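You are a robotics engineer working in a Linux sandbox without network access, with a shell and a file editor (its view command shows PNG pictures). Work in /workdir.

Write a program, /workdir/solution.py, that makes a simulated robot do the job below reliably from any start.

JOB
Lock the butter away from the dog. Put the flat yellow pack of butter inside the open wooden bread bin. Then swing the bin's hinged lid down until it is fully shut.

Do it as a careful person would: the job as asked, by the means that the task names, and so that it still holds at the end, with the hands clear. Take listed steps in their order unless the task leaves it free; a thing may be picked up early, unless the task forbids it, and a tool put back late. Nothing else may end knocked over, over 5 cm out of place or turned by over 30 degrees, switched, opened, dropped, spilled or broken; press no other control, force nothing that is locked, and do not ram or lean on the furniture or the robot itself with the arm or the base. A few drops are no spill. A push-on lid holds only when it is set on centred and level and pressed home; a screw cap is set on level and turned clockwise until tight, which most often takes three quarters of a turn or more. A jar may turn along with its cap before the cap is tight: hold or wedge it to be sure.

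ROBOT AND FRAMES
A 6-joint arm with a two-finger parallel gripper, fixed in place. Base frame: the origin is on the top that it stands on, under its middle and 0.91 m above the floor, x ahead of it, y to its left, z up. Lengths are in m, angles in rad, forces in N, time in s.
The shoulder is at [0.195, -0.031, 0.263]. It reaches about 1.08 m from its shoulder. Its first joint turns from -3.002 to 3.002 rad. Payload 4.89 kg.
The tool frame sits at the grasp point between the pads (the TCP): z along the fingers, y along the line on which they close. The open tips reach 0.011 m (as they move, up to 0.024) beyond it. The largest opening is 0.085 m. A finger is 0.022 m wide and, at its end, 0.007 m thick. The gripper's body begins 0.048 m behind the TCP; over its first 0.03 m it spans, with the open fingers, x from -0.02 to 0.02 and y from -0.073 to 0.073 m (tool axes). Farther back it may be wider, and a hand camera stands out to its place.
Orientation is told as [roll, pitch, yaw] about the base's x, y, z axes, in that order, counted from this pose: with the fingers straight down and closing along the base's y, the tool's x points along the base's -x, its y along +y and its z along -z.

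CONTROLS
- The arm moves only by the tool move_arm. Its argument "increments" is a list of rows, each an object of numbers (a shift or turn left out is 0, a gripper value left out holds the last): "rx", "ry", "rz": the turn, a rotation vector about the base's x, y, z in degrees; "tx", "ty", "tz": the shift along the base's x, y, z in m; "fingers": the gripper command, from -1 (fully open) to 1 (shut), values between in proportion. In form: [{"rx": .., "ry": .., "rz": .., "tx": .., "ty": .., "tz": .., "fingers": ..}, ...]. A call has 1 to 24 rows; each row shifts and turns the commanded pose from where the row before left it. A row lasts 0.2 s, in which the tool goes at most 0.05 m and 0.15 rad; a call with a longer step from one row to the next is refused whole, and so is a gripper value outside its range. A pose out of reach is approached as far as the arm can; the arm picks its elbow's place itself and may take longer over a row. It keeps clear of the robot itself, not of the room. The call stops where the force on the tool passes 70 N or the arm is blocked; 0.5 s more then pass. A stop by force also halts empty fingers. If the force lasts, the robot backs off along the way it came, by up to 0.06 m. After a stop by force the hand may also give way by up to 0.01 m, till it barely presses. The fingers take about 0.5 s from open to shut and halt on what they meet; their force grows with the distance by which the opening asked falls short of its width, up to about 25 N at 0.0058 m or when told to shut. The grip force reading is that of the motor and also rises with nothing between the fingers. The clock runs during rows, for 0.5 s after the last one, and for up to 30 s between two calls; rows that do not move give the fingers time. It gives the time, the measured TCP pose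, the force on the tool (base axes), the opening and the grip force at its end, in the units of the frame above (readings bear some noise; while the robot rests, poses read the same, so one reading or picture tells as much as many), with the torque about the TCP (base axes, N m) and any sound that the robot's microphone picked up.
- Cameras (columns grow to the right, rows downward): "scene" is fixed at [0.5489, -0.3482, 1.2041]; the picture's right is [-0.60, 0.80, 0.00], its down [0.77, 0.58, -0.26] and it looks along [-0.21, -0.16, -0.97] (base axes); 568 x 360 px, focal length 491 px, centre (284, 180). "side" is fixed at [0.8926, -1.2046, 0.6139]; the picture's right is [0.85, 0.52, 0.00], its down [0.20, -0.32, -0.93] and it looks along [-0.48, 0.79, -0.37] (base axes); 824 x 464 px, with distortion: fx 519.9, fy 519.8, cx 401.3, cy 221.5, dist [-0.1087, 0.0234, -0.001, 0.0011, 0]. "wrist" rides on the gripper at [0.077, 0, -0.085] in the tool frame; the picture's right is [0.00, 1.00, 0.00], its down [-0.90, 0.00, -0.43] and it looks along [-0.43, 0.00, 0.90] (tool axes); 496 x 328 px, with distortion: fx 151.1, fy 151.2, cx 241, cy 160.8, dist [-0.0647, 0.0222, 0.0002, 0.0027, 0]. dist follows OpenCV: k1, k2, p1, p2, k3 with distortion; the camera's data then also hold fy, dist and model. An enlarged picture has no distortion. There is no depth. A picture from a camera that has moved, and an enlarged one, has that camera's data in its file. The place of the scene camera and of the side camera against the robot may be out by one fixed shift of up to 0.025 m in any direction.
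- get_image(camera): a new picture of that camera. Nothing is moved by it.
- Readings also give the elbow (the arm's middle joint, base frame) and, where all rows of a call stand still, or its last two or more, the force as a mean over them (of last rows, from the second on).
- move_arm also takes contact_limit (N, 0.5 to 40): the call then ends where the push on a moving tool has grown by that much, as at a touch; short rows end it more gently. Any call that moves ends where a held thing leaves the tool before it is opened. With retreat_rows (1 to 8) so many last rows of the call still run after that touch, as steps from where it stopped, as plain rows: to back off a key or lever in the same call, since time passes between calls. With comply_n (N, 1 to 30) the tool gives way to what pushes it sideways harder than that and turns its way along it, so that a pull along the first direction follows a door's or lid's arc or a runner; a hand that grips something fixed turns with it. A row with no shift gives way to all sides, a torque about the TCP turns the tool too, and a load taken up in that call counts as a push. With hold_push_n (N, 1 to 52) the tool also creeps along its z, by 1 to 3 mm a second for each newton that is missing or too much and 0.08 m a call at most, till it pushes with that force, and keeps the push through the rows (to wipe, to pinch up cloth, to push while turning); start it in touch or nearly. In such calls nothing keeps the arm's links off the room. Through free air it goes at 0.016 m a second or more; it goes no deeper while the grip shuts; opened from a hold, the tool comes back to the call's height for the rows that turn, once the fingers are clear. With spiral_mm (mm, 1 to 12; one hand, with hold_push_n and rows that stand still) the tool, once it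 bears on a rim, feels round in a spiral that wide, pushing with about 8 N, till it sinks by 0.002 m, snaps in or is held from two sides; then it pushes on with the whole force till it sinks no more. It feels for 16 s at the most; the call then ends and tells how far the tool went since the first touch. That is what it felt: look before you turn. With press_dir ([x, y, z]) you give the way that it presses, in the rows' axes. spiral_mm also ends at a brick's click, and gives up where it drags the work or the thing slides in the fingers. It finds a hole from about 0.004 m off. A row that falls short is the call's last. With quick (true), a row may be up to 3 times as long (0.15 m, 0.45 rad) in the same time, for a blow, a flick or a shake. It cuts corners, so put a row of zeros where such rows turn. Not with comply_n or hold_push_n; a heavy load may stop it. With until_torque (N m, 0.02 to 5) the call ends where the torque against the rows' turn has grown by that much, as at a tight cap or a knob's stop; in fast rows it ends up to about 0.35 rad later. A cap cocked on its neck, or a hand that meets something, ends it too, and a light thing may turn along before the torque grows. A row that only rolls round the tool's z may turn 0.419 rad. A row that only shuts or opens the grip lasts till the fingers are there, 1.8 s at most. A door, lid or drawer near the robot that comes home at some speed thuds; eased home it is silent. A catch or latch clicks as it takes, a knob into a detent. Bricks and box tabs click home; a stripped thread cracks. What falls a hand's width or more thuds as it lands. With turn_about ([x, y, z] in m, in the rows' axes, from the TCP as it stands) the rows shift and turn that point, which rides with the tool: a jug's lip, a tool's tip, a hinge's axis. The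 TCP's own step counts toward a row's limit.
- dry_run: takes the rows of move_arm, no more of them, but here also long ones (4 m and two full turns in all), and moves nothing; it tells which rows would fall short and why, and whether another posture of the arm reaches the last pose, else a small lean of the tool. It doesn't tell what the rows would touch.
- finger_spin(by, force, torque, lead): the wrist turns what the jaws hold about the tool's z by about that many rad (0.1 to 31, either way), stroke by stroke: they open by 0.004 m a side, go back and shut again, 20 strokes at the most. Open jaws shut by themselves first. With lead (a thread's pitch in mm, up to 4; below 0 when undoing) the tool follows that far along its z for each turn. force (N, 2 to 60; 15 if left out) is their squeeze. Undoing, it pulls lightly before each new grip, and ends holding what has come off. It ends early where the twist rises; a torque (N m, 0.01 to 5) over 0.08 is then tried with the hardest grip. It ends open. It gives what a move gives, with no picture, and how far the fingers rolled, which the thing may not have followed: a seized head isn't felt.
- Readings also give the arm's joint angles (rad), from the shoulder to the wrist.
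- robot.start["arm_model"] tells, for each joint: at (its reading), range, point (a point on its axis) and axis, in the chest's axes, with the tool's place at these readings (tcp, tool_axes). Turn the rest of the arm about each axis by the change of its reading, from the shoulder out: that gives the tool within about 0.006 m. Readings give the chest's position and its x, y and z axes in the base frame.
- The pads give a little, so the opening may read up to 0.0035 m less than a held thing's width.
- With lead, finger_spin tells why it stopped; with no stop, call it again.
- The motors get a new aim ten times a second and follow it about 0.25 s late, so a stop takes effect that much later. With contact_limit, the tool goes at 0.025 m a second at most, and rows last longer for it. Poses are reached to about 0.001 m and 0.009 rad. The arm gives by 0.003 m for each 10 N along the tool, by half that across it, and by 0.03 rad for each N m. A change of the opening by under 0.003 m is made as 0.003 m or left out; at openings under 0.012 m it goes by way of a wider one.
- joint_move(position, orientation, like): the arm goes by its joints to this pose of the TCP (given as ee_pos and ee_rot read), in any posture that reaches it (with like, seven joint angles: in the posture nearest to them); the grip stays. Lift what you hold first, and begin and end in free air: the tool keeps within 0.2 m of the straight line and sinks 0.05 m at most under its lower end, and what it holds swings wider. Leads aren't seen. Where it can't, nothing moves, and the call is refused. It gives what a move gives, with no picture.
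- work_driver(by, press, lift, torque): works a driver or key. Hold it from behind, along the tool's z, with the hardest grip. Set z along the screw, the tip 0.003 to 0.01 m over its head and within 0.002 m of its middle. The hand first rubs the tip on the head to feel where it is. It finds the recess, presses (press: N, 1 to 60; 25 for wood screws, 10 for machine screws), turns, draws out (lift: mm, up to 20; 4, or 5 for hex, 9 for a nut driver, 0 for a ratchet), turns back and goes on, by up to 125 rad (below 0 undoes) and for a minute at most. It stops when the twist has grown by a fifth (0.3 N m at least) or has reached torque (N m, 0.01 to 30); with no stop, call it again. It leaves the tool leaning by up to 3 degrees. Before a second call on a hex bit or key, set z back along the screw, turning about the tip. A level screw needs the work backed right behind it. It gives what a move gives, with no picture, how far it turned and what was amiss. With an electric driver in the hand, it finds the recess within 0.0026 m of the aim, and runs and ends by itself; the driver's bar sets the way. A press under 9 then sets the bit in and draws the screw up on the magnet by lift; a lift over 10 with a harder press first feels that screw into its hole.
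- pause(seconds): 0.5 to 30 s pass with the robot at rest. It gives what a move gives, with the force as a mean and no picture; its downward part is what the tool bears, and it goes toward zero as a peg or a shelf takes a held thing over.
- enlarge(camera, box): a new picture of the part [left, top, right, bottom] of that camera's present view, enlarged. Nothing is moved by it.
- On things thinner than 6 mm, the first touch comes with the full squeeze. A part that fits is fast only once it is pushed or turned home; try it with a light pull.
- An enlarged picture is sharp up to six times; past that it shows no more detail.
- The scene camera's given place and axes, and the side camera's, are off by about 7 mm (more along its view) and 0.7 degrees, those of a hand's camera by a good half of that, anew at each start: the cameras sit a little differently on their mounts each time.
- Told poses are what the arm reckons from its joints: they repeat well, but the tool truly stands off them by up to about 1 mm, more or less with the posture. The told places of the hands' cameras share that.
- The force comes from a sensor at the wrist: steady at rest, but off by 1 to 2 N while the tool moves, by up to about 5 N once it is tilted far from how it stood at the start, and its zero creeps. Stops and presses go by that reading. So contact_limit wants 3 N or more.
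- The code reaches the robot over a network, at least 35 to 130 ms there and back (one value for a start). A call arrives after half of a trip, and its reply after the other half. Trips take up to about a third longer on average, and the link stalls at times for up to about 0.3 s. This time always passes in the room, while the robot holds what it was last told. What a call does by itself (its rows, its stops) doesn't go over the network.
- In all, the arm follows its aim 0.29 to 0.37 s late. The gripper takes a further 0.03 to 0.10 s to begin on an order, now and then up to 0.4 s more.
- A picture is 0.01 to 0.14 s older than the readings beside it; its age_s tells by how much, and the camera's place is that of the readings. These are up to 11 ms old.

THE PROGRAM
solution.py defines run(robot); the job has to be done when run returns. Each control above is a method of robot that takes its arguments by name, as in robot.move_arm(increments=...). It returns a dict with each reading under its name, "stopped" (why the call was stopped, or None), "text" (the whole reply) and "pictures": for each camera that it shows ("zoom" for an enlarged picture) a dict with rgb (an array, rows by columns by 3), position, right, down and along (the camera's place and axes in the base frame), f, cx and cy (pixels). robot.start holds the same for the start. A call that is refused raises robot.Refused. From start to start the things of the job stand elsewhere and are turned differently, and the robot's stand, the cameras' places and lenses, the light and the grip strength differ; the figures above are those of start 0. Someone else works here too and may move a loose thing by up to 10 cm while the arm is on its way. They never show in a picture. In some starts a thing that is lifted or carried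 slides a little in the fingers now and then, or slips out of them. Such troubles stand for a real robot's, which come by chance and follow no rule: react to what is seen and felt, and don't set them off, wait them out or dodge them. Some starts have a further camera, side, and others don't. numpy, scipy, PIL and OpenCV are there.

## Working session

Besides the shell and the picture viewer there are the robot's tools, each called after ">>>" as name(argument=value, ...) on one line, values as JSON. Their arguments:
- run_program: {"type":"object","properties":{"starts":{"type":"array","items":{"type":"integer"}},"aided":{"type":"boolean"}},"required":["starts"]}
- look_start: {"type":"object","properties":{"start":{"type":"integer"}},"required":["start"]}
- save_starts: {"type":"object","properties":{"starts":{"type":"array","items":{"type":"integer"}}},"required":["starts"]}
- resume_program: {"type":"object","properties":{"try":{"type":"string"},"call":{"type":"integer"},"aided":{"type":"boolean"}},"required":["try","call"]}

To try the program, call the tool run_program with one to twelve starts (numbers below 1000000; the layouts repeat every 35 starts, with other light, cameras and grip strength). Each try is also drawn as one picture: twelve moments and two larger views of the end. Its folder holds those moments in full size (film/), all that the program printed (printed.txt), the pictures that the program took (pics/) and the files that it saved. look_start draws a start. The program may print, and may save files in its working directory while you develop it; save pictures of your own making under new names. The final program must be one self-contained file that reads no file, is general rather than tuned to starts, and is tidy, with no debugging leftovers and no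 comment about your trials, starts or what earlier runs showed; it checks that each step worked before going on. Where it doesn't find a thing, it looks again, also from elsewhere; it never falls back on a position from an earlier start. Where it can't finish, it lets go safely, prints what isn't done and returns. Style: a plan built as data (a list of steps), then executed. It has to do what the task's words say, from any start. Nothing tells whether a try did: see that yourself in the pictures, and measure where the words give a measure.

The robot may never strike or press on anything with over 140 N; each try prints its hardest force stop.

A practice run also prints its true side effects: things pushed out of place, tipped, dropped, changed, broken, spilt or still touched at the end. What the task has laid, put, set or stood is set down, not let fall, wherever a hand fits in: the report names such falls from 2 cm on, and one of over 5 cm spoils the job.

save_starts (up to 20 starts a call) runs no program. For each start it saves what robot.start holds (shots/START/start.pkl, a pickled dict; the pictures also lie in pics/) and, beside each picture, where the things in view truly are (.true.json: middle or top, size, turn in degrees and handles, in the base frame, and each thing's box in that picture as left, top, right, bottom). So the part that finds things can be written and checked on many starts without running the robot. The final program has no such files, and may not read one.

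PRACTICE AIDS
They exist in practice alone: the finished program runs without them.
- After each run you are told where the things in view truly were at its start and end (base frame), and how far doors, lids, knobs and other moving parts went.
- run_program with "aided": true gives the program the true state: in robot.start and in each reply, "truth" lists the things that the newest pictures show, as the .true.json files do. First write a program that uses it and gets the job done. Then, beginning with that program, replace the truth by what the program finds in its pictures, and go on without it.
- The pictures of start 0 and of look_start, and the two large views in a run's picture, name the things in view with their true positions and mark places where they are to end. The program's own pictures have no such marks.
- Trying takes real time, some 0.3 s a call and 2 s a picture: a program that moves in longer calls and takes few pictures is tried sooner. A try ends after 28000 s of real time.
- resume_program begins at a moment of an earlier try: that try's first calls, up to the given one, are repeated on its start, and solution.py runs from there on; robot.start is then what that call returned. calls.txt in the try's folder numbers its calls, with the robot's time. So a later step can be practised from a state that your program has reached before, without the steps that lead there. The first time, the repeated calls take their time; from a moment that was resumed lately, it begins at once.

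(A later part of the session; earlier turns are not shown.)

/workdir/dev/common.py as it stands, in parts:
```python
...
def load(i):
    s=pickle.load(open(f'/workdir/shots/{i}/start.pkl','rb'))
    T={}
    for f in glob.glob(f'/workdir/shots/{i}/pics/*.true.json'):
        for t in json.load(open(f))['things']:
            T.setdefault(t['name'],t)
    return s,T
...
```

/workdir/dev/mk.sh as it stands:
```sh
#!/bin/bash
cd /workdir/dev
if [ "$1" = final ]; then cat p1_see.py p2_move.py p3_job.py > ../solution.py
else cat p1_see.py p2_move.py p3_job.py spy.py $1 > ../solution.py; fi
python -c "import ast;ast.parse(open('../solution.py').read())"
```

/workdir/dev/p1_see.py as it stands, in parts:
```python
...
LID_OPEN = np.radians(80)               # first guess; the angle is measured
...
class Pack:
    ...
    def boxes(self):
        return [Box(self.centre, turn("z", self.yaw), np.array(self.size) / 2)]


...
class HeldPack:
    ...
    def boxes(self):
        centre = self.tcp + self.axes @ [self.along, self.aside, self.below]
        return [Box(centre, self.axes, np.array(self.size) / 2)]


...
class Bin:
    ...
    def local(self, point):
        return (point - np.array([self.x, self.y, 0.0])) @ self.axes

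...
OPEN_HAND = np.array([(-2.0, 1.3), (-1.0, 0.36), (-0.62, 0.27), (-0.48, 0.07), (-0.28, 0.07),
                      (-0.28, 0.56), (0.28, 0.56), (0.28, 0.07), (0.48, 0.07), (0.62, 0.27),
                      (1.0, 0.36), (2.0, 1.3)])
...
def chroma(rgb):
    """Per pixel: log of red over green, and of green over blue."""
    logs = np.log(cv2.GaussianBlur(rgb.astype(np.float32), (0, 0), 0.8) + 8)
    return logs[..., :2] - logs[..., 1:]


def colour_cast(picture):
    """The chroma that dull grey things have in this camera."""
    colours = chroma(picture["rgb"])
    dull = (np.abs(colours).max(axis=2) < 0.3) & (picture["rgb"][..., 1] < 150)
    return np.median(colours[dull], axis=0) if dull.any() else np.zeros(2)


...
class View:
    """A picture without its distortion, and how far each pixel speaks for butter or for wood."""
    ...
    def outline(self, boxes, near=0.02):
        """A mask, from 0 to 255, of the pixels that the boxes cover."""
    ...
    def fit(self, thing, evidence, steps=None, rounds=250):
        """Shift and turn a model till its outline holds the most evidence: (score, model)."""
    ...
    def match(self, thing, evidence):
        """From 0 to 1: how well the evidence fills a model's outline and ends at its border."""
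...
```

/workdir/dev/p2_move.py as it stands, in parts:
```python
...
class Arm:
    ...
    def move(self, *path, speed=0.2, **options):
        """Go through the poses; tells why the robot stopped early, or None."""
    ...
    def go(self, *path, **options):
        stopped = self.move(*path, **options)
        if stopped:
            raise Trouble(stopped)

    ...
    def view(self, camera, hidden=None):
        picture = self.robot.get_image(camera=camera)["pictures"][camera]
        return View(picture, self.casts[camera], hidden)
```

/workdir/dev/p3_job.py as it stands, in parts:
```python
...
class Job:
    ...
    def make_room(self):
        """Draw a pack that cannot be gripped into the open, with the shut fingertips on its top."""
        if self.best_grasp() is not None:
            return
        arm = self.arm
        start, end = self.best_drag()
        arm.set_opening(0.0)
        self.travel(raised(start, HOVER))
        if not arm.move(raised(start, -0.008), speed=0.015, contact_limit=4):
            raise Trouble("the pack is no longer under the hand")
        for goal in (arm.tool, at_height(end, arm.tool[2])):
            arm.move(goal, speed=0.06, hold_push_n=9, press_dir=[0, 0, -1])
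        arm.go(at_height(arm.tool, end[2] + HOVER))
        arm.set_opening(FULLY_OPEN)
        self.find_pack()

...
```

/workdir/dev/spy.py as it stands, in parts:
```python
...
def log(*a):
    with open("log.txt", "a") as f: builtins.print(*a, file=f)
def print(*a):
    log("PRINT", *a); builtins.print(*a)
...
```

```bash
cd /workdir/dev; python3 - <<'E'
s=open('p3_job.py').read()
s=s.replace("arm.move(goal, speed=0.06, hold_push_n=9, press_dir=[0, 0, -1])","arm.go(goal, speed=0.03, hold_push_n=9, press_dir=[0, 0, -1])")
open('p3_job.py','w').write(s)
E
./mk.sh
```

```text
(no output)
```

>>> run_program(starts=[5,9,10,11,14,15,17,18,22,23], aided=true)

```text
start 5: the program ran to its end; ended at 15 s after 15 calls; force stops 0; side effects: none; picture: runs/020_start5/film.png
truly, at the start (base frame, m): salted butter box middle [0.223, -0.511, 0.023], turned -177.0 degrees; bread bin inside top [0.63, -0.643, 0.012], turned -45.0 degrees; bread bin lid middle [0.689, -0.583, 0.253], turned to 80.0 degrees (shut 0.0, open 88.0); spray trigger middle [0.65, -0.311, 0.213], turned to -0.0 degrees (shut 0.0, open 22.0); lavender stalk middle [0.732, -0.233, 0.314], turned -46.0 degrees; red ribbon bow middle [0.678, -0.22, 0.235], turned -45.0 degrees
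truly, at the end (base frame, m): salted butter box middle [0.223, -0.511, 0.023], turned -177.0 degrees; bread bin inside top [0.63, -0.643, 0.012], turned -45.0 degrees; bread bin lid middle [0.689, -0.583, 0.253], turned to 80.0 degrees (shut 0.0, open 88.0); spray trigger middle [0.65, -0.311, 0.213], turned to -0.0 degrees (shut 0.0, open 22.0); bread bin middle [0.63, -0.643, 0.065], turned -45.0 degrees; lavender stalk middle [0.732, -0.233, 0.314], turned -46.0 degrees; slice of bread middle [0.576, -0.591, 0.019]; succulent tray middle [0.798, -0.324, 0.239], turned -45.0 degrees; kitchen spray bottle middle [0.674, -0.334, 0.134], turned -45.0 degrees; red ribbon bow middle [0.678, -0.22, 0.235], turned -45.0 degrees
truly, parts that move: bread bin lid turns from 0 (shut) to 88 (open) degrees: 80 at the start, 80 to 80 on the way, 80 at the end; spray trigger turns from 0 (shut) to 22 (open) degrees: -0 at the start, -0 to -0 on the way, -0 at the end
Could not measure the bin: the hand's camera does not show the bin where it was seen.
Could not measure the bin: the hand's camera does not show the bin where it was seen.
Could not measure the bin: the hand's camera does not show the bin where it was seen.
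Not done: the butter is not in the bread bin, and the lid is not shut.

start 9: the program ran to its end; ended at 82 s after 45 calls; force stops 0; side effects: none; picture: runs/020_start9/film.png
truly, at the start (base frame, m): salted butter box middle [0.255, -0.491, 0.023], turned 39.0 degrees; bread bin inside top [0.629, -0.573, 0.012], turned -45.0 degrees; bread bin lid middle [0.689, -0.513, 0.253], turned to 80.0 degrees (shut 0.0, open 88.0); lavender stalk middle [0.732, -0.162, 0.314], turned -46.0 degrees; spray trigger middle [0.65, -0.24, 0.213], turned to -0.0 degrees (shut 0.0, open 22.0); red ribbon bow middle [0.678, -0.149, 0.235], turned -45.0 degrees; short lavender stalk middle [0.753, -0.124, 0.297], turned -45.0 degrees; black paint brush middle [0.766, -0.131, 0.301], turned -48.0 degrees
truly, at the end (base frame, m): salted butter box middle [0.619, -0.57, 0.047], turned -47.0 degrees; bread bin lid middle [0.628, -0.574, 0.138], turned to -0.0 degrees (shut 0.0, open 88.0); spray trigger middle [0.65, -0.24, 0.213], turned to -0.0 degrees (shut 0.0, open 22.0); bread bin middle [0.629, -0.573, 0.065], turned -45.0 degrees; slice of bread middle [0.576, -0.521, 0.018]; lavender stalk middle [0.732, -0.162, 0.314], turned -46.0 degrees; kitchen spray bottle middle [0.674, -0.264, 0.134], turned -45.0 degrees; succulent tray middle [0.798, -0.253, 0.239], turned -45.0 degrees; red ribbon bow middle [0.678, -0.149, 0.235], turned -45.0 degrees
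truly, parts that move: bread bin lid turns from 0 (shut) to 88 (open) degrees: 80 at the start, -0 to 80 on the way, -0 at the end; spray trigger turns from 0 (shut) to 22 (open) degrees: -0 at the start, -0 to -0 on the way, -0 at the end; left cupboard right door turns from 0 (shut) to 100 (open) degrees: 0 at the start, 0 to 0 on the way, 0 at the end; soap plunger slides from 0 (shut) to 14 (open) mm: -0 at the start, -0 to -0 on the way, -0 at the end
Done: the butter is in the bread bin and the lid is shut.

start 10: the program ran to its end; ended at 87 s after 46 calls; force stops 0; side effects: none; picture: runs/020_start10/film.png
truly, at the start (base frame, m): salted butter box middle [0.378, -0.441, 0.023], turned -111.0 degrees; bread bin inside top [0.7, -0.643, 0.012], turned -45.0 degrees; bread bin lid middle [0.76, -0.584, 0.253], turned to 80.0 degrees (shut 0.0, open 88.0); extractor wall switch middle [0.461, 0.077, 0.174], turned to -9.0 degrees (shut -9.0, open 9.0); back door socket right switch middle [0.336, 0.202, 0.199], turned to -9.0 degrees (shut -9.0, open 9.0); back door socket left switch middle [0.324, 0.215, 0.199], turned to -9.0 degrees (shut -9.0, open 9.0); lavender stalk middle [0.803, -0.233, 0.314], turned -46.0 degrees; short lavender stalk middle [0.824, -0.195, 0.297], turned -45.0 degrees
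truly, at the end (base frame, m): salted butter box middle [0.689, -0.634, 0.047], turned -45.0 degrees; bread bin lid middle [0.699, -0.645, 0.138], turned to -0.0 degrees (shut 0.0, open 88.0); spray trigger middle [0.721, -0.311, 0.213], turned to -0.0 degrees (shut 0.0, open 22.0); bread bin middle [0.7, -0.643, 0.065], turned -45.0 degrees; slice of bread middle [0.647, -0.591, 0.019]; lavender stalk middle [0.803, -0.233, 0.314], turned -46.0 degrees; kitchen spray bottle middle [0.745, -0.334, 0.134], turned -45.0 degrees; succulent tray middle [0.868, -0.324, 0.239], turned -45.0 degrees; red ribbon bow middle [0.749, -0.22, 0.235], turned -45.0 degrees
truly, parts that move: bread bin lid turns from 0 (shut) to 88 (open) degrees: 80 at the start, -0 to 80 on the way, -0 at the end; extractor wall switch turns from -9 (shut) to 9 (open) degrees: -9 at the start, -9 to -9 on the way, -9 at the end; back door socket right switch turns from -9 (shut) to 9 (open) degrees: -9 at the start, -9 to -9 on the way, -9 at the end; back door socket left switch turns from -9 (shut) to 9 (open) degrees: -9 at the start, -9 to -9 on the way, -9 at the end; spray trigger turns from 0 (shut) to 22 (open) degrees: -0 at the start, -0 to -0 on the way, -0 at the end; soap plunger slides from 0 (shut) to 14 (open) mm: -0 at the start, -0 to -0 on the way, -0 at the end
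Done: the butter is in the bread bin and the lid is shut.

start 11: the program ran to its end; ended at 82 s after 44 calls; force stops 0; side effects: none; picture: runs/020_start11/film.png
truly, at the start (base frame, m): salted butter box middle [0.26, -0.324, 0.023], turned -2.0 degrees; bread bin inside top [0.594, -0.608, 0.012], turned -45.0 degrees; bread bin lid middle [0.654, -0.548, 0.253], turned to 80.0 degrees (shut 0.0, open 88.0); lavender stalk middle [0.697, -0.197, 0.314], turned -46.0 degrees; spray trigger middle [0.615, -0.275, 0.213], turned to -0.0 degrees (shut 0.0, open 22.0); red ribbon bow middle [0.643, -0.184, 0.235], turned -45.0 degrees; short lavender stalk middle [0.718, -0.159, 0.297], turned -45.0 degrees; black paint brush middle [0.731, -0.166, 0.301], turned -48.0 degrees; white brush pot middle [0.714, -0.176, 0.263], turned -45.0 degrees; succulent tray middle [0.762, -0.288, 0.239], turned -45.0 degrees
truly, at the end (base frame, m): salted butter box middle [0.585, -0.6, 0.047], turned -44.0 degrees; bread bin inside top [0.594, -0.608, 0.012], turned -45.0 degrees; bread bin lid middle [0.593, -0.609, 0.138], turned to -0.0 degrees (shut 0.0, open 88.0); spray trigger middle [0.615, -0.275, 0.213], turned to -0.0 degrees (shut 0.0, open 22.0); bread bin middle [0.594, -0.608, 0.065], turned -45.0 degrees; slice of bread middle [0.541, -0.556, 0.018]; lavender stalk middle [0.697, -0.197, 0.314], turned -46.0 degrees; kitchen spray bottle middle [0.639, -0.299, 0.134], turned -45.0 degrees; succulent tray middle [0.762, -0.288, 0.239], turned -45.0 degrees; red ribbon bow middle [0.643, -0.184, 0.235], turned -45.0 degrees
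truly, parts that move: bread bin lid turns from 0 (shut) to 88 (open) degrees: 80 at the start, -0 to 80 on the way, -0 at the end; spray trigger turns from 0 (shut) to 22 (open) degrees: -0 at the start, -0 to -0 on the way, -0 at the end; soap plunger slides from 0 (shut) to 14 (open) mm: -0 at the start, -0 to -0 on the way, -0 at the end
Done: the butter is in the bread bin and the lid is shut.

start 14: the program ran to its end; ended at 81 s after 43 calls; force stops 0; side effects: none; picture: runs/020_start14/film.png
truly, at the start (base frame, m): salted butter box middle [0.247, -0.477, 0.023], turned 161.0 degrees; bread bin inside top [0.665, -0.679, 0.012], turned -45.0 degrees; bread bin lid middle [0.724, -0.619, 0.253], turned to 80.0 degrees (shut 0.0, open 88.0); spray trigger middle [0.686, -0.346, 0.213], turned to -0.0 degrees (shut 0.0, open 22.0)
truly, at the end (base frame, m): salted butter box middle [0.648, -0.678, 0.047], turned 135.0 degrees; bread bin inside top [0.665, -0.679, 0.012], turned -45.0 degrees; bread bin lid middle [0.663, -0.68, 0.138], turned to -0.0 degrees (shut 0.0, open 88.0); spray trigger middle [0.686, -0.346, 0.213], turned to -0.0 degrees (shut 0.0, open 22.0); bread bin middle [0.665, -0.679, 0.065], turned -45.0 degrees; slice of bread middle [0.611, -0.627, 0.019]; lavender stalk middle [0.768, -0.268, 0.314], turned -46.0 degrees; kitchen spray bottle middle [0.709, -0.37, 0.134], turned -45.0 degrees; succulent tray middle [0.833, -0.359, 0.239], turned -45.0 degrees; red ribbon bow middle [0.713, -0.255, 0.235], turned -45.0 degrees
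truly, parts that move: bread bin lid turns from 0 (shut) to 88 (open) degrees: 80 at the start, -0 to 80 on the way, -0 at the end; spray trigger turns from 0 (shut) to 22 (open) degrees: -0 at the start, -0 to -0 on the way, -0 at the end; soap plunger slides from 0 (shut) to 14 (open) mm: -0 at the start, -0 to -0 on the way, -0 at the end
Done: the butter is in the bread bin and the lid is shut.

start 15: the program ran to its end; ended at 82 s after 42 calls; force stops 0; side effects: none; picture: runs/020_start15/film.png
truly, at the start (base frame, m): salted butter box middle [0.332, -0.462, 0.023], turned 24.0 degrees; bread bin inside top [0.665, -0.679, 0.012], turned -45.0 degrees; bread bin lid middle [0.725, -0.619, 0.253], turned to 80.0 degrees (shut 0.0, open 88.0); lavender stalk middle [0.768, -0.268, 0.314], turned -46.0 degrees; spray trigger middle [0.686, -0.346, 0.213], turned to -0.0 degrees (shut 0.0, open 22.0); red ribbon bow middle [0.714, -0.255, 0.235], turned -45.0 degrees; short lavender stalk middle [0.788, -0.23, 0.297], turned -45.0 degrees; black paint brush middle [0.802, -0.236, 0.301], turned -48.0 degrees; white brush pot middle [0.785, -0.247, 0.263], turned -45.0 degrees
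truly, at the end (base frame, m): salted butter box middle [0.653, -0.67, 0.047], turned -45.0 degrees; bread bin inside top [0.665, -0.679, 0.012], turned -45.0 degrees; bread bin lid middle [0.664, -0.68, 0.138], turned to -0.0 degrees (shut 0.0, open 88.0); spray trigger middle [0.686, -0.346, 0.213], turned to -0.0 degrees (shut 0.0, open 22.0); bread bin middle [0.665, -0.679, 0.065], turned -45.0 degrees; slice of bread middle [0.611, -0.626, 0.019]; lavender stalk middle [0.768, -0.268, 0.314], turned -46.0 degrees; kitchen spray bottle middle [0.709, -0.37, 0.134], turned -45.0 degrees; succulent tray middle [0.833, -0.359, 0.239], turned -45.0 degrees; red ribbon bow middle [0.714, -0.255, 0.235], turned -45.0 degrees
truly, parts that move: bread bin lid turns from 0 (shut) to 88 (open) degrees: 80 at the start, -0 to 80 on the way, -0 at the end; spray trigger turns from 0 (shut) to 22 (open) degrees: -0 at the start, -0 to -0 on the way, -0 at the end; soap plunger slides from 0 (shut) to 14 (open) mm: -0 at the start, -0 to -0 on the way, -0 at the end
Done: the butter is in the bread bin and the lid is shut.

start 17: the program ran to its end; ended at 77 s after 42 calls; force stops 0; side effects: none; picture: runs/020_start17/film.png
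truly, at the start (base frame, m): salted butter box middle [0.41, -0.518, 0.023], turned -59.0 degrees; bread bin inside top [0.665, -0.679, 0.012], turned -45.0 degrees; bread bin lid middle [0.725, -0.619, 0.253], turned to 80.0 degrees (shut 0.0, open 88.0)
truly, at the end (base frame, m): salted butter box middle [0.654, -0.672, 0.047], turned -45.0 degrees; bread bin inside top [0.665, -0.679, 0.012], turned -45.0 degrees; bread bin lid middle [0.664, -0.68, 0.138], turned to -0.0 degrees (shut 0.0, open 88.0); spray trigger middle [0.686, -0.346, 0.213], turned to -0.0 degrees (shut 0.0, open 22.0); bread bin middle [0.665, -0.679, 0.065], turned -45.0 degrees; slice of bread middle [0.611, -0.626, 0.019]; lavender stalk middle [0.768, -0.268, 0.314], turned -46.0 degrees; kitchen spray bottle middle [0.709, -0.37, 0.134], turned -45.0 degrees; succulent tray middle [0.833, -0.359, 0.239], turned -45.0 degrees; red ribbon bow middle [0.714, -0.255, 0.235], turned -45.0 degrees
truly, parts that move: bread bin lid turns from 0 (shut) to 88 (open) degrees: 80 at the start, -0 to 80 on the way, -0 at the end; spray trigger turns from 0 (shut) to 22 (open) degrees: -0 at the start, -0 to -0 on the way, -0 at the end; window top drawer slides from 0 (shut) to 420 (open) mm: 0 at the start, 0 to 0 on the way, 0 at the end; soap plunger slides from 0 (shut) to 14 (open) mm: -0 at the start, -0 to -0 on the way, -0 at the end
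Done: the butter is in the bread bin and the lid is shut.

start 18: the program ran to its end; ended at 82 s after 49 calls; force stops 0; side effects: none; picture: runs/020_start18/film.png
truly, at the start (base frame, m): salted butter box middle [0.409, -0.388, 0.023], turned 132.0 degrees; bread bin inside top [0.665, -0.679, 0.012], turned -45.0 degrees; bread bin lid middle [0.724, -0.619, 0.253], turned to 80.0 degrees (shut 0.0, open 88.0)
truly, at the end (base frame, m): salted butter box middle [0.651, -0.671, 0.047], turned 135.0 degrees; bread bin inside top [0.665, -0.679, 0.012], turned -45.0 degrees; bread bin lid middle [0.663, -0.68, 0.138], turned to -0.0 degrees (shut 0.0, open 88.0); spray trigger middle [0.686, -0.346, 0.213], turned to -0.0 degrees (shut 0.0, open 22.0); bread bin middle [0.665, -0.679, 0.065], turned -45.0 degrees; slice of bread middle [0.611, -0.627, 0.019]; lavender stalk middle [0.768, -0.268, 0.314], turned -46.0 degrees; kitchen spray bottle middle [0.709, -0.37, 0.134], turned -45.0 degrees; succulent tray middle [0.833, -0.359, 0.239], turned -45.0 degrees; red ribbon bow middle [0.713, -0.255, 0.235], turned -45.0 degrees
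truly, parts that move: bread bin lid turns from 0 (shut) to 88 (open) degrees: 80 at the start, -0 to 80 on the way, -0 at the end; spray trigger turns from 0 (shut) to 22 (open) degrees: -0 at the start, -0 to -0 on the way, -0 at the end; extractor wall switch turns from -9 (shut) to 9 (open) degrees: -9 at the start, -9 to -9 on the way, -9 at the end; soap plunger slides from 0 (shut) to 14 (open) mm: -0 at the start, -0 to -0 on the way, -0 at the end
Done: the butter is in the bread bin and the lid is shut.

start 22: the program ran to its end; ended at 75 s after 46 calls; force stops 0; side effects: none; picture: runs/020_start22/film.png
truly, at the start (base frame, m): salted butter box middle [0.359, -0.359, 0.023], turned 25.0 degrees; bread bin inside top [0.629, -0.643, 0.012], turned -45.0 degrees; bread bin lid middle [0.689, -0.584, 0.253], turned to 80.0 degrees (shut 0.0, open 88.0)
truly, at the end (base frame, m): salted butter box middle [0.62, -0.636, 0.047], turned -45.0 degrees; bread bin inside top [0.629, -0.643, 0.012], turned -45.0 degrees; bread bin lid middle [0.628, -0.645, 0.138], turned to -0.0 degrees (shut 0.0, open 88.0); spray trigger middle [0.65, -0.311, 0.213], turned to -0.0 degrees (shut 0.0, open 22.0); bread bin middle [0.629, -0.643, 0.065], turned -45.0 degrees; slice of bread middle [0.576, -0.591, 0.019]; lavender stalk middle [0.732, -0.233, 0.314], turned -46.0 degrees; kitchen spray bottle middle [0.674, -0.334, 0.134], turned -45.0 degrees; succulent tray middle [0.798, -0.324, 0.239], turned -45.0 degrees; red ribbon bow middle [0.678, -0.22, 0.235], turned -45.0 degrees
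truly, parts that move: bread bin lid turns from 0 (shut) to 88 (open) degrees: 80 at the start, -0 to 80 on the way, -0 at the end; spray trigger turns from 0 (shut) to 22 (open) degrees: -0 at the start, -0 to -0 on the way, -0 at the end; extractor wall switch turns from -9 (shut) to 9 (open) degrees: -9 at the start, -9 to -9 on the way, -9 at the end; soap plunger slides from 0 (shut) to 14 (open) mm: -0 at the start, -0 to -0 on the way, -0 at the end; window top drawer slides from 0 (shut) to 420 (open) mm: 0 at the start, 0 to 0 on the way, 0 at the end
Done: the butter is in the bread bin and the lid is shut.

start 23: the program ran to its end; ended at 16 s after 15 calls; force stops 0; side effects: none; picture: runs/020_start23/film.png
truly, at the start (base frame, m): salted butter box middle [0.207, -0.421, 0.023], turned 168.0 degrees; bread bin inside top [0.629, -0.643, 0.012], turned -45.0 degrees; bread bin lid middle [0.689, -0.584, 0.253], turned to 80.0 degrees (shut 0.0, open 88.0)
truly, at the end (base frame, m): salted butter box middle [0.207, -0.421, 0.023], turned 168.0 degrees; bread bin inside top [0.629, -0.643, 0.012], turned -45.0 degrees; bread bin lid middle [0.689, -0.584, 0.253], turned to 80.0 degrees (shut 0.0, open 88.0); spray trigger middle [0.65, -0.311, 0.213], turned to -0.0 degrees (shut 0.0, open 22.0); bread bin middle [0.629, -0.643, 0.065], turned -45.0 degrees; lavender stalk middle [0.732, -0.233, 0.314], turned -46.0 degrees; slice of bread middle [0.576, -0.591, 0.019]; succulent tray middle [0.798, -0.324, 0.239], turned -45.0 degrees; kitchen spray bottle middle [0.674, -0.334, 0.134], turned -45.0 degrees; red ribbon bow middle [0.678, -0.22, 0.235], turned -45.0 degrees
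truly, parts that move: bread bin lid turns from 0 (shut) to 88 (open) degrees: 80 at the start, 80 to 80 on the way, 80 at the end; spray trigger turns from 0 (shut) to 22 (open) degrees: -0 at the start, -0 to -0 on the way, -0 at the end
Could not measure the bin: the hand's camera does not show the bin where it was seen.
Could not measure the bin: the hand's camera does not show the bin where it was seen.
Could not measure the bin: the hand's camera does not show the bin where it was seen.
Not done: the butter is not in the bread bin, and the lid is not shut.
```

```bash
cd /workdir; cat runs/020_start5/log.txt | cut -c1-170 | head -12; cat runs/020_start23/log.txt | cut -c1-170| head -12; python3 dev/summ.py 020; cat dev/common.py; cat > dev/ev.py <<'E'
import sys,pickle,cv2,numpy as np
sys.path.insert(0,'/workdir/dev')
from p1_see import *
rows=[]
for f in sys.argv[1:]:
    p,T,st=pickle.load(open(f,'rb')); d=f.rsplit('/',1)[0]; cam=f.split('_')[-1][:-4]
    p0=pickle.load(open(f'{d}/v000_{cam}.pkl','rb'))[0]; cast=colour_cast(p0)
    v=View(p,cast,OPEN_HAND if cam=='wrist' else None); print(f,'cast',cast,'now',colour_cast(p))
    g=lambda e:cv2.cvtColor(np.uint8(127+127*e),cv2.COLOR_GRAY2BGR)
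    rows.append(np.hstack([cv2.resize(i,(496,328)) for i in (p0['rgb'][:,:,::-1].copy(),p['rgb'][:,:,::-1].copy(),g(v.wood))]))
cv2.imwrite('/workdir/view/a.png',np.vstack(rows))
E
python3 dev/ev.py runs/020_start5/v003_wrist.pkl runs/020_start23/v003_wrist.pkl runs/020_start22/v003_wrist.pkl
```

```text
1 views_for_bin picture scene
  SEE bin 0.6411 -0.6383 yaw 315.3 match 0.97 lid 80.2 ERR 4.6 11.2 0.3
2 measure_bin move_ 10 t 3.1 [0.4994, -0.5683, 0.4197] [0.0, -0.3, -0.78] F [-0.5, 1.1, -0.7] w 0.085 B [0.223, -0.511, 0.023] -177.0 tilt 0 lid 80.0
3 measure_bin picture wrist
  SEE bin None
  SEE bin None
PRINT Could not measure the bin: the hand's camera does not show the bin where it was seen.
4 free_hand move_ 3 t 4.8 [0.4993, -0.5682, 0.4198] [0.0, -0.3, -0.78] F [-0.9, 1.2, -0.9] w 0.085 B [0.223, -0.511, 0.023] -177.0 tilt 0 lid 80.0
5 free_hand move_ 3 t 6.1 [0.4993, -0.5682, 0.4198] [0.0, -0.3, -0.78] F [-0.8, 1.0, -0.9] w 0.085 B [0.223, -0.511, 0.023] -177.0 tilt 0 lid 80.0
6 views_for_bin picture scene
  SEE bin 0.6439 -0.6402 yaw -45.2 match 0.88 lid 80.4 ERR 7.8 11.8 -0.2
7 measure_bin move_ 3 t 7.6 [0.5024, -0.5696, 0.4198] [0.0, -0.3, -0.79] F [-0.8, 1.0, -0.8] w 0.085 B [0.223, -0.511, 0.023] -177.0 tilt 0 lid 80.0
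1 views_for_bin picture scene
  SEE bin 0.6420 -0.6414 yaw 314.1 match 0.94 lid 81.3 ERR 7.9 10.4 -0.9
2 measure_bin move_ 11 t 3.6 [0.5022, -0.5681, 0.4201] [0.0, -0.3, -0.8] F [-0.1, 0.0, 0.0] w 0.0852 B [0.207, -0.421, 0.023] 168.0 tilt 0 lid 80.0
3 measure_bin picture wrist
  SEE bin None
  SEE bin None
PRINT Could not measure the bin: the hand's camera does not show the bin where it was seen.
4 free_hand move_ 3 t 5.4 [0.502, -0.5682, 0.4201] [0.0, -0.3, -0.8] F [0.0, 0.0, 0.0] w 0.0852 B [0.207, -0.421, 0.023] 168.0 tilt 0 lid 80.0
5 free_hand move_ 3 t 6.7 [0.502, -0.5682, 0.4201] [0.0, -0.3, -0.8] F [-0.4, -0.1, 0.0] w 0.0852 B [0.207, -0.421, 0.023] 168.0 tilt 0 lid 80.0
6 views_for_bin picture scene
  SEE bin 0.6427 -0.6420 yaw 314.1 match 0.86 lid 81.0 ERR 8.8 10.5 -0.9
7 measure_bin move_ 3 t 8.3 [0.5024, -0.5698, 0.42] [0.0, -0.3, -0.8] F [0.0, 0.0, -0.1] w 0.0852 B [0.207, -0.421, 0.023] 168.0 tilt 0 lid 80.0
5 t 15 elbow -0.14 end (-0.381,-0.194,0.023) tilt 0 lid 80.0 touch [] |  | measure the bin: the hand's camera does not show the bin where it was  / measure the bin: the hand's camera does not show the bin where it was  / measure the bin: the hand's camera does not show the bin where it was  / Not done: the butter is not in the bread bin, and the lid is not shut.
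9 t 82 elbow -0.02 end (-0.009,-0.005,0.047) tilt 0 lid -0.0 touch [0.1697] |  | Done
10 t 86 elbow -0.02 end (-0.014,-0.001,0.047) tilt 0 lid -0.0 touch [0.1692] |  | Done
11 t 82 elbow 0.01 end (-0.012,-0.001,0.047) tilt 1 lid -0.0 touch [0.1701] |  | Done
14 t 81 elbow -0.01 end (-0.013,-0.011,0.047) tilt 0 lid -0.0 touch [0.1696] |  | Done
15 t 82 elbow -0.05 end (-0.015,-0.002,0.047) tilt 1 lid -0.0 touch [0.1691] |  | Done
17 t 76 elbow -0.11 end (-0.013,-0.003,0.047) tilt 0 lid -0.0 touch [0.1696] |  | Done
18 t 82 elbow -0.07 end (-0.016,-0.004,0.047) tilt 0 lid -0.0 touch [0.1701] | 10:line_up moved (-0.387,0.025,0.023)->(-0.412,-0.035,0.023); 13:line_up moved (-0.412,-0.035,0.023)->(-0.416,-0.047,0.023) | Done
22 t 75 elbow -0.01 end (-0.011,-0.001,0.047) tilt 1 lid -0.0 touch [0.1696] | 9:line_up moved (-0.392,0.010,0.023)->(-0.436,-0.029,0.023); 12:line_up moved (-0.436,-0.029,0.023)->(-0.467,-0.055,0.023); 26:put_in slide [0, -1, 5] tilt 3; 29:put_in slide [1, 0, 7] tilt 5; 31:set_down slide [-2, 0, 5] tilt 3 | Done
23 t 16 elbow -0.14 end (-0.455,-0.141,0.023) tilt 0 lid 80.0 touch [] |  | measure the bin: the hand's camera does not show the bin where it was  / measure the bin: the hand's camera does not show the bin where it was  / measure the bin: the hand's camera does not show the bin where it was  / Not done: the butter is not in the bread bin, and the lid is not shut.
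import pickle, json, glob, os, numpy as np
def load(i):
    s=pickle.load(open(f'/workdir/shots/{i}/start.pkl','rb'))
    T={}
    for f in glob.glob(f'/workdir/shots/{i}/pics/*.true.json'):
        for t in json.load(open(f))['things']:
            T.setdefault(t['name'],t)
    return s,T
def ids(): return sorted(int(x) for x in os.listdir('/workdir/shots'))
import cv2
from scipy.spatial.transform import Rotation as Rot
def Rz(a): return Rot.from_rotvec([0,0,a]).as_matrix()
def proj(p,X):
    X=np.atleast_2d(X)-p['position']; x=X@p['right']; y=X@p['down']; z=X@p['along']; x=x/z;y=y/z
    if 'dist' in p:
        k1,k2,p1,p2,k3=p['dist']; r=x*x+y*y; g=1+k1*r+k2*r*r+k3*r**3
        x,y=x*g+2*p1*x*y+p2*(r+2*x*x), y*g+p1*(r+2*y*y)+2*p2*x*y
    return np.c_[p['f']*x+p['cx'],p.get('fy',p['f'])*y+p['cy']]
def draw(im,p,segs,k,col=(0,255,0)):
    for a,b in segs:
        P=np.linspace(a,b,12)
        if ((P-p['position'])@p['along']).min()<0.02: continue
        q=proj(p,P); cv2.polylines(im,[np.int32((q*k-0.5)*16)],False,col,1,cv2.LINE_AA,4)
def boxsegs(lo,hi):
    import itertools
    C=[np.array(c) for c in itertools.product(*zip(lo,hi))]
    return [(a,b) for i,a in enumerate(C) for b in C[i+1:] if (a!=b).sum()==1]
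runs/020_start5/v003_wrist.pkl cast [-0.04701233  0.07485938] now [-0.00774014  0.084234  ]
runs/020_start23/v003_wrist.pkl cast [-0.0456568   0.02455235] now [-0.01387334  0.05472028]
runs/020_start22/v003_wrist.pkl cast [-0.06221104  0.05650854] now [-0.05451465  0.07482839]
```

View /workdir/view/a.png

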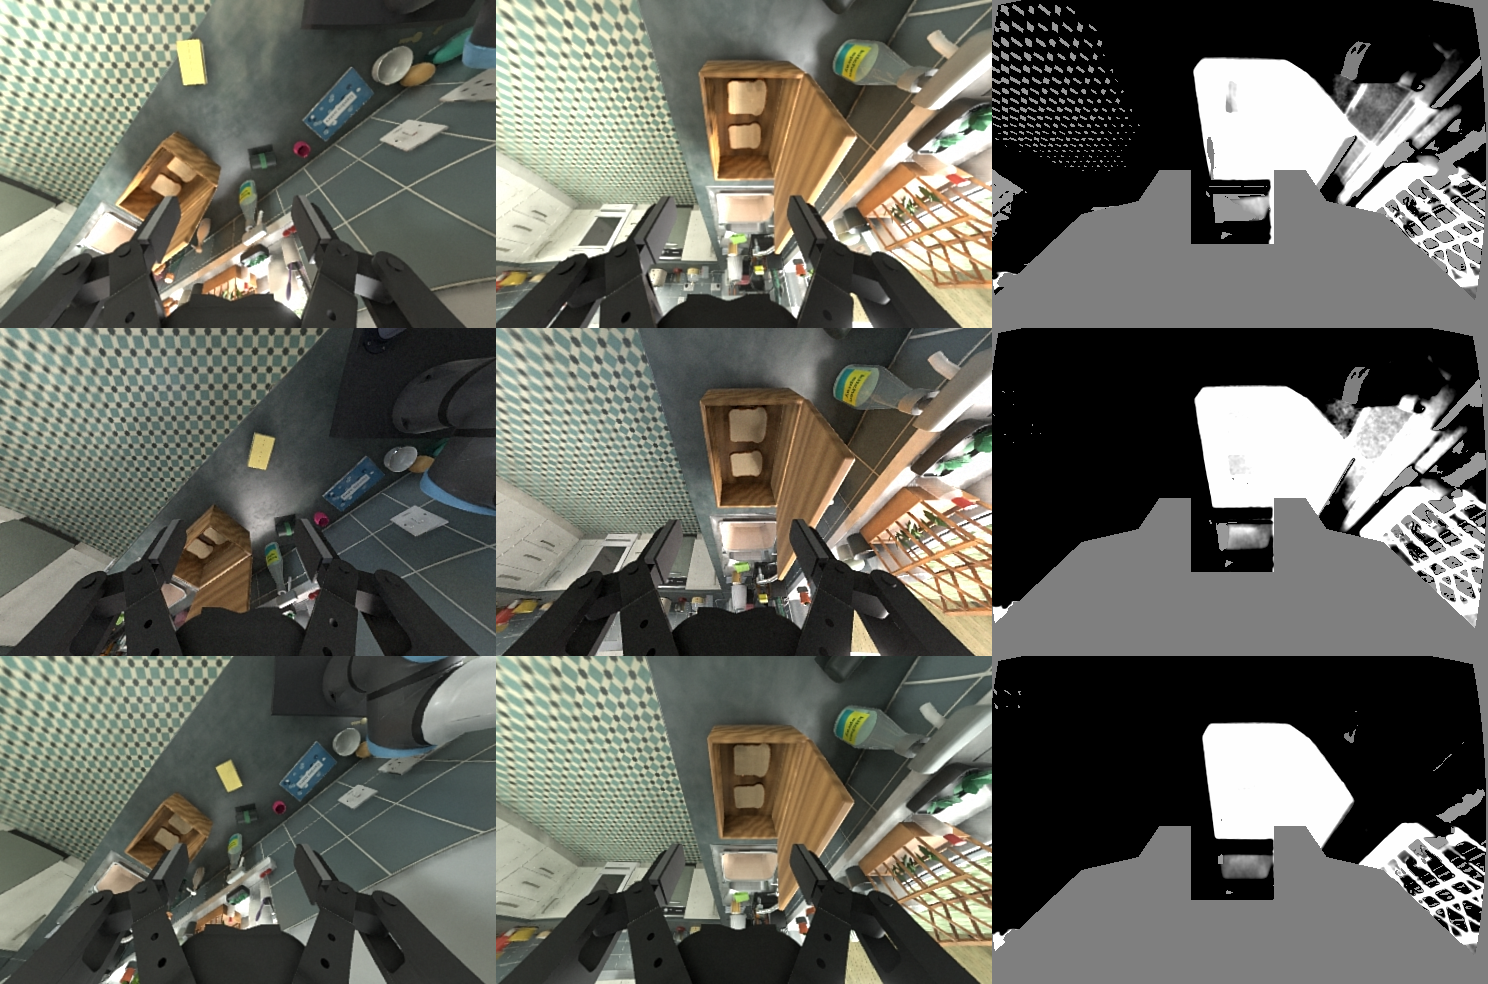

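```bash
cd /workdir; ls shots | wc -l; cat > dev/ev2.py <<'E'
import sys,pickle,cv2,numpy as np
sys.path.insert(0,'/workdir/dev')
from p1_see import *
rows=[]
for f in sys.argv[1:]:
    p,T,st=pickle.load(open(f,'rb')); d=f.rsplit('/',1)[0]; cam=f.split('_')[-1][:-4]
    p0=pickle.load(open(f'{d}/v000_{cam}.pkl','rb'))[0]; cast=colour_cast(p0)
    red,yel=np.moveaxis(chroma(p['rgb'])-cast,2,0)
    g=lambda e,s:cv2.applyColorMap(np.uint8(np.clip(e/s,0,1)*255),cv2.COLORMAP_JET)
    rows.append(np.hstack([cv2.resize(i[20:260,170:440],(405,360)) for i in (p['rgb'][:,:,::-1].copy(),g(red+yel,1.2),g(red,0.6),g(yel,0.6))]))
cv2.imwrite('/workdir/view/a.png',np.vstack(rows))
E
python3 dev/ev2.py runs/020_start5/v003_wrist.pkl runs/020_start23/v003_wrist.pkl
```

```text
100
```

View /workdir/view/a.png

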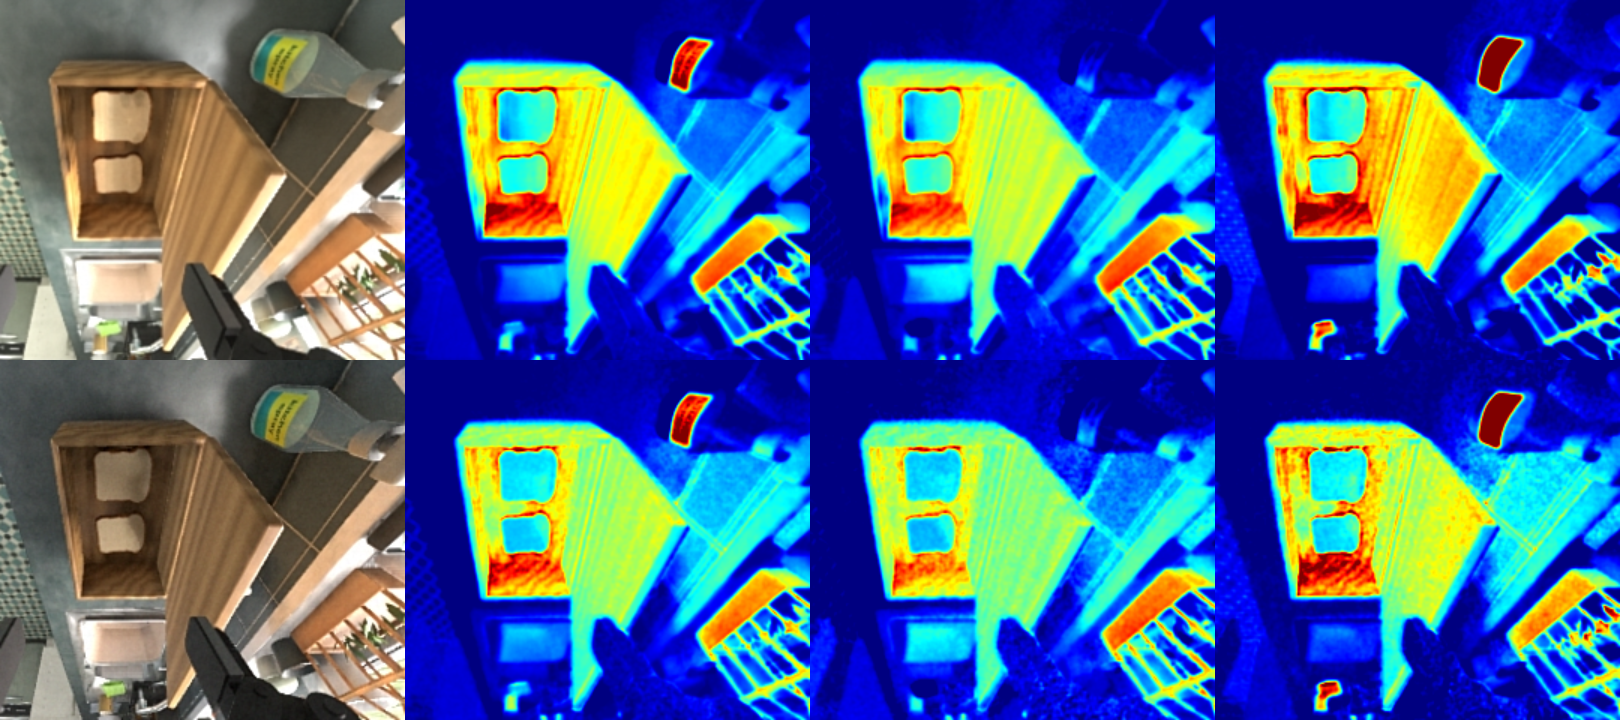

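```bash
cd /workdir; nproc; cat > dev/binset.py <<'E'
import glob,pickle,re,os,sys,numpy as np
def views(kind,cams=('wrist',),first=0):
    out=[]
    for lg in sorted(glob.glob('/workdir/runs/*/log.txt')):
        d=os.path.dirname(lg)
        if int(os.path.basename(d)[:3])<first or not os.path.exists(d+'/v000_scene.pkl'): continue
        L=open(lg).read().split('\n')
        for a,b in zip(L,L[1:]):
            m=re.match(r'(\d+) (\S+) picture (\w+)',a)
            if m and m[3] in cams and b.strip().startswith('SEE '+kind): out.append((d,int(m[1]),m[3],m[2]))
    return out
def load(v):
    d,n,cam,who=v
    p,T,st=pickle.load(open(f'{d}/v{n:03d}_{cam}.pkl','rb')); p0=pickle.load(open(f'{d}/v000_{cam}.pkl','rb'))[0]
    return p,p0,T,st
if __name__=='__main__':
    V=views('bin'); print(len(V),len({v[0].split('start')[-1] for v in V}),sum('bread bin inside' in load(v)[2] for v in V))
E
python3 dev/binset.py
```

```text
2
145 29 145
```

```bash
cd /workdir/dev; cat > evalbin.py <<'E'
import sys,time,numpy as np,cv2
from multiprocessing import Pool
from p1_see import *
from binset import *
def undist(p):
    m=np.array([[p['f'],0,p['cx']-.5],[0,p.get('fy',p['f']),p['cy']-.5],[0,0,1]]); return cv2.undistort(np.ascontiguousarray(p['rgb']),m,np.array(p['dist'],float)) if 'dist' in p else p['rgb']
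def one(v):
    cv2.setNumThreads(1)
    p,p0,T,st=load(v); cast=colour_cast(p0); view=View(p,cast,OPEN_HAND)
    t=T['bread bin inside']; c=t.get('top',t.get('centre')); lid=np.radians(T['bread bin lid']['now']); tb=Bin(c[0],c[1],np.radians(t['yaw']),lid)
    rng=np.random.default_rng(v[1]+len(v[0])); g=Bin(c[0]+rng.uniform(-.025,.025),c[1]+rng.uniform(-.025,.025),tb.yaw+rng.uniform(-.04,.04))
    rgb=undist(p); red,yel=np.moveaxis(chroma(rgb)-cast,2,0); seen=np.float32(view.seen)
    inside=(view.outline(tb.boxes())>127)&(view.seen>0); med=np.median((red+yel)[inside])
    res=[]
    def run(ev):
        fits=[view.fit(view.fit(replace(g,lid=a),ev)[1],ev) for a in (0,LID_OPEN/2,LID_OPEN)]
        m=max(fits,key=lambda f:f[0])[1]; e=tb.local(np.array([m.x,m.y,0]))*1e3
        res.append([e[0],e[1],np.degrees(m.yaw-tb.yaw),np.degrees(abs(m.lid)-lid),view.match(m,view.wood)])
    run(view.wood)
    w=np.minimum(red+yel,3*red)
    E=np.float32(np.clip((w-0.1)/0.5,0,1))
    glare=rgb[...,0]>245
    for sg in (6,12):
        bl=cv2.GaussianBlur(E*seen,(0,0),sg)/np.maximum(cv2.GaussianBlur(seen,(0,0),sg),1e-3)
        run((E-bl)*seen*4)
    ev=np.clip((w-0.62*med)/0.15,-1,1); ev[glare]=np.maximum(ev[glare],0); run(np.float32(ev*seen))
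    return v,med,lid,np.array(res)
if __name__=='__main__':
    V=views('bin'); V=[v for v in V if int(v[0].split('/')[-1][:3])>=int(sys.argv[1])]
    R=Pool(2).map(one,V); pickle.dump(R,open('evalbin.pkl','wb'))
    np.set_printoptions(precision=1,suppress=True,linewidth=200)
    print('warmth',np.percentile([r[1] for r in R],[0,10,50,90,100]).round(2).tolist())
    for op in (1,0):
        A=np.array([r[3] for r in R if (r[2]>0.5)==op]); print('open' if op else 'shut',len(A))
        for k in range(A.shape[1]): print(k,'mean',A[:,k,:4].mean(0),'sd',A[:,k,:4].std(0),'max',np.abs(A[:,k,:4]).max(0),'match min %.2f'%A[:,k,4].min())
E
time python3 evalbin.py 12
```

```text
warmth [0.5, 0.62, 0.68, 0.73, 0.75]
open 94
0 mean [1.  0.1 0.1 3.5] sd [3.1 3.5 0.4 9.5] max [10.   7.2  1.6 38.1] match min 0.72
1 mean [ 1.1  0.3 -0.2 -0.2] sd [2.9 3.3 0.3 2.8] max [ 8.1  7.5  1.4 13. ] match min 0.79
2 mean [ 0.4  0.3  0.  -0.9] sd [2.7 3.3 0.3 1.7] max [ 5.8  7.3  1.1 11.4] match min 0.81
3 mean [ 2.1  2.9  0.4 -1.6] sd [2.8 3.4 0.4 1.9] max [ 7.4  9.5  1.8 12.4] match min 0.78
shut 35
0 mean [ 2.1 -2.4  0.1  0.3] sd [3.2 2.8 0.2 0.7] max [7.7 8.6 0.6 3.6] match min 0.95
1 mean [ 2.8 -2.8  0.1 24.2] sd [ 3.6  2.8  0.2 31.2] max [ 8.2  7.9  0.5 65.3] match min 0.93
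2 mean [ 2.5 -2.9  0.  24.2] sd [ 3.6  2.8  0.2 31.1] max [ 7.8  8.3  0.6 65.1] match min 0.92
3 mean [ 3.9 -2.3  0.2  0.1] sd [3.6 2.8 0.2 0.3] max [9.4 8.5 0.7 2. ] match min 0.95
real	0m38.068s
user	1m10.597s
sys	0m0.615s
```

```bash
cd /workdir/dev; python3 - <<'E'
s=open('evalbin.py').read()
a=s.index("    run(view.wood)"); b=s.index("    return v,med")
s=s[:a]+'''    w=np.minimum(red+yel,3*red)
    E=np.float32(np.clip((w-0.1)/0.5,0,1))
    glare=rgb[...,0]>245
    bl=cv2.GaussianBlur(E*seen,(0,0),12)/np.maximum(cv2.GaussianBlur(seen,(0,0),12),1e-3)
    for k,base in ((0.5,0.5),(0.7,0.5),(0.5,0.6)):
        run(np.float32(np.clip((E-k*bl-(1-k)*base)*5,-1,1)*seen))
    ev=np.clip((E-0.5*bl-0.25)*5,-1,1); ev[glare]=np.maximum(ev[glare],0); run(np.float32(ev*seen))
'''+s[b:]
s+='''    for r in R:
        if np.abs(r[3][:,3]).max()>5: print(r[0][0][-11:],r[0][1:],round(r[1],2),r[3][:,3])
'''
open('evalbin.py','w').write(s)
E
time python3 evalbin.py 12
```

```text
warmth [0.5, 0.62, 0.68, 0.73, 0.75]
open 94
0 mean [ 0.7  0.9  0.2 -0.8] sd [3.  3.5 0.4 2.3] max [10.4  8.   1.7 13.1] match min 0.79
1 mean [ 0.8  0.7  0.2 -0.6] sd [3.2 3.4 0.4 2.4] max [11.   7.9  1.3 13.1] match min 0.79
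2 mean [ 1.   1.5  0.3 -1.2] sd [2.9 3.4 0.3 1.9] max [ 6.5  8.6  1.2 12.8] match min 0.79
3 mean [ 0.8  0.9  0.2 -0.7] sd [3.  3.5 0.4 2.3] max [11.1  8.   1.2 13.1] match min 0.79
shut 35
0 mean [ 2.7 -2.4  0.1  0.1] sd [3.3 2.8 0.2 0.5] max [8.6 8.5 0.5 2.8] match min 0.95
1 mean [ 2.6 -2.5  0.1  2. ] sd [ 3.3  2.8  0.2 10.8] max [ 8.2  8.2  0.5 64.9] match min 0.93
2 mean [ 3.2 -2.4  0.1  0.1] sd [3.3 2.8 0.2 0.4] max [8.7 8.5 0.6 2.4] match min 0.95
3 mean [ 2.7 -2.4  0.1  0.1] sd [3.3 2.8 0.2 0.5] max [8.6 8.4 0.5 2.8] match min 0.95
/013_start3 (80, 'wrist', 'measure_bin') 0.7 [ 0.   9.4 -0.8  0. ]
/013_start3 (86, 'wrist', 'measure_bin') 0.71 [ 9.3  0.  -1.   9.3]
015_start34 (3, 'wrist', 'measure_bin') 0.69 [-2.6  5.2 -2.9 -2.6]
016_start13 (43, 'wrist', 'measure_bin') 0.59 [ 0.  64.9  0.   0. ]
016_start34 (3, 'wrist', 'measure_bin') 0.69 [-2.5  5.5 -2.8 -2.5]
020_start23 (3, 'wrist', 'measure_bin') 0.65 [13.1 13.1 12.8 13.1]
/020_start9 (3, 'wrist', 'measure_bin') 0.7 [ 6.   6.2 -2.5  6.2]
real	0m38.837s
user	1m11.699s
sys	0m0.494s
```

```bash
cd /workdir/dev; cat > ev3.py <<'E'
from evalbin import *
rows=[]
for v in [('/workdir/runs/020_start23',3,'wrist',''),('/workdir/runs/020_start9',3,'wrist','')]:
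    p,p0,T,st=load(v); cast=colour_cast(p0); view=View(p,cast,OPEN_HAND)
    t=T['bread bin inside']; c=t['top']; tb=Bin(c[0],c[1],np.radians(t['yaw']),np.radians(80))
    rgb=undist(p); red,yel=np.moveaxis(chroma(rgb)-cast,2,0); seen=np.float32(view.seen)
    w=np.minimum(red+yel,3*red); E=np.float32(np.clip((w-0.1)/0.5,0,1))
    bl=cv2.GaussianBlur(E*seen,(0,0),12)/np.maximum(cv2.GaussianBlur(seen,(0,0),12),1e-3)
    ev=np.float32(np.clip((E-.5*bl-.25)*5,-1,1)*seen)
    ims=[rgb[:,:,::-1].copy(),cv2.cvtColor(np.uint8(127+127*ev),cv2.COLOR_GRAY2BGR)]
    ims=[cv2.resize(i,None,fx=3,fy=3) for i in ims]
    for lid,col in ((80,(0,255,0)),(93,(0,0,255))):
        s,m=view.fit(replace(tb,lid=np.radians(lid)),ev); print(lid,s,np.degrees(m.lid))
        mk=cv2.resize(view.outline(m.boxes()),None,fx=3,fy=3)
        for i in ims: cv2.drawContours(i,cv2.findContours(np.uint8(mk>127),cv2.RETR_LIST,cv2.CHAIN_APPROX_NONE)[0],-1,col,1)
    rows.append(np.hstack([i[120:700,560:1300] for i in ims]))
cv2.imwrite('/workdir/view/a.png',np.vstack(rows))
E
python3 ev3.py
```

```text
80 12813.101960784314 79.80582098525332
93 13406.70588235294 93.21266157259561
80 12685.793137254903 77.83665074996578
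93 11818.894117647058 100.38217382994479
```

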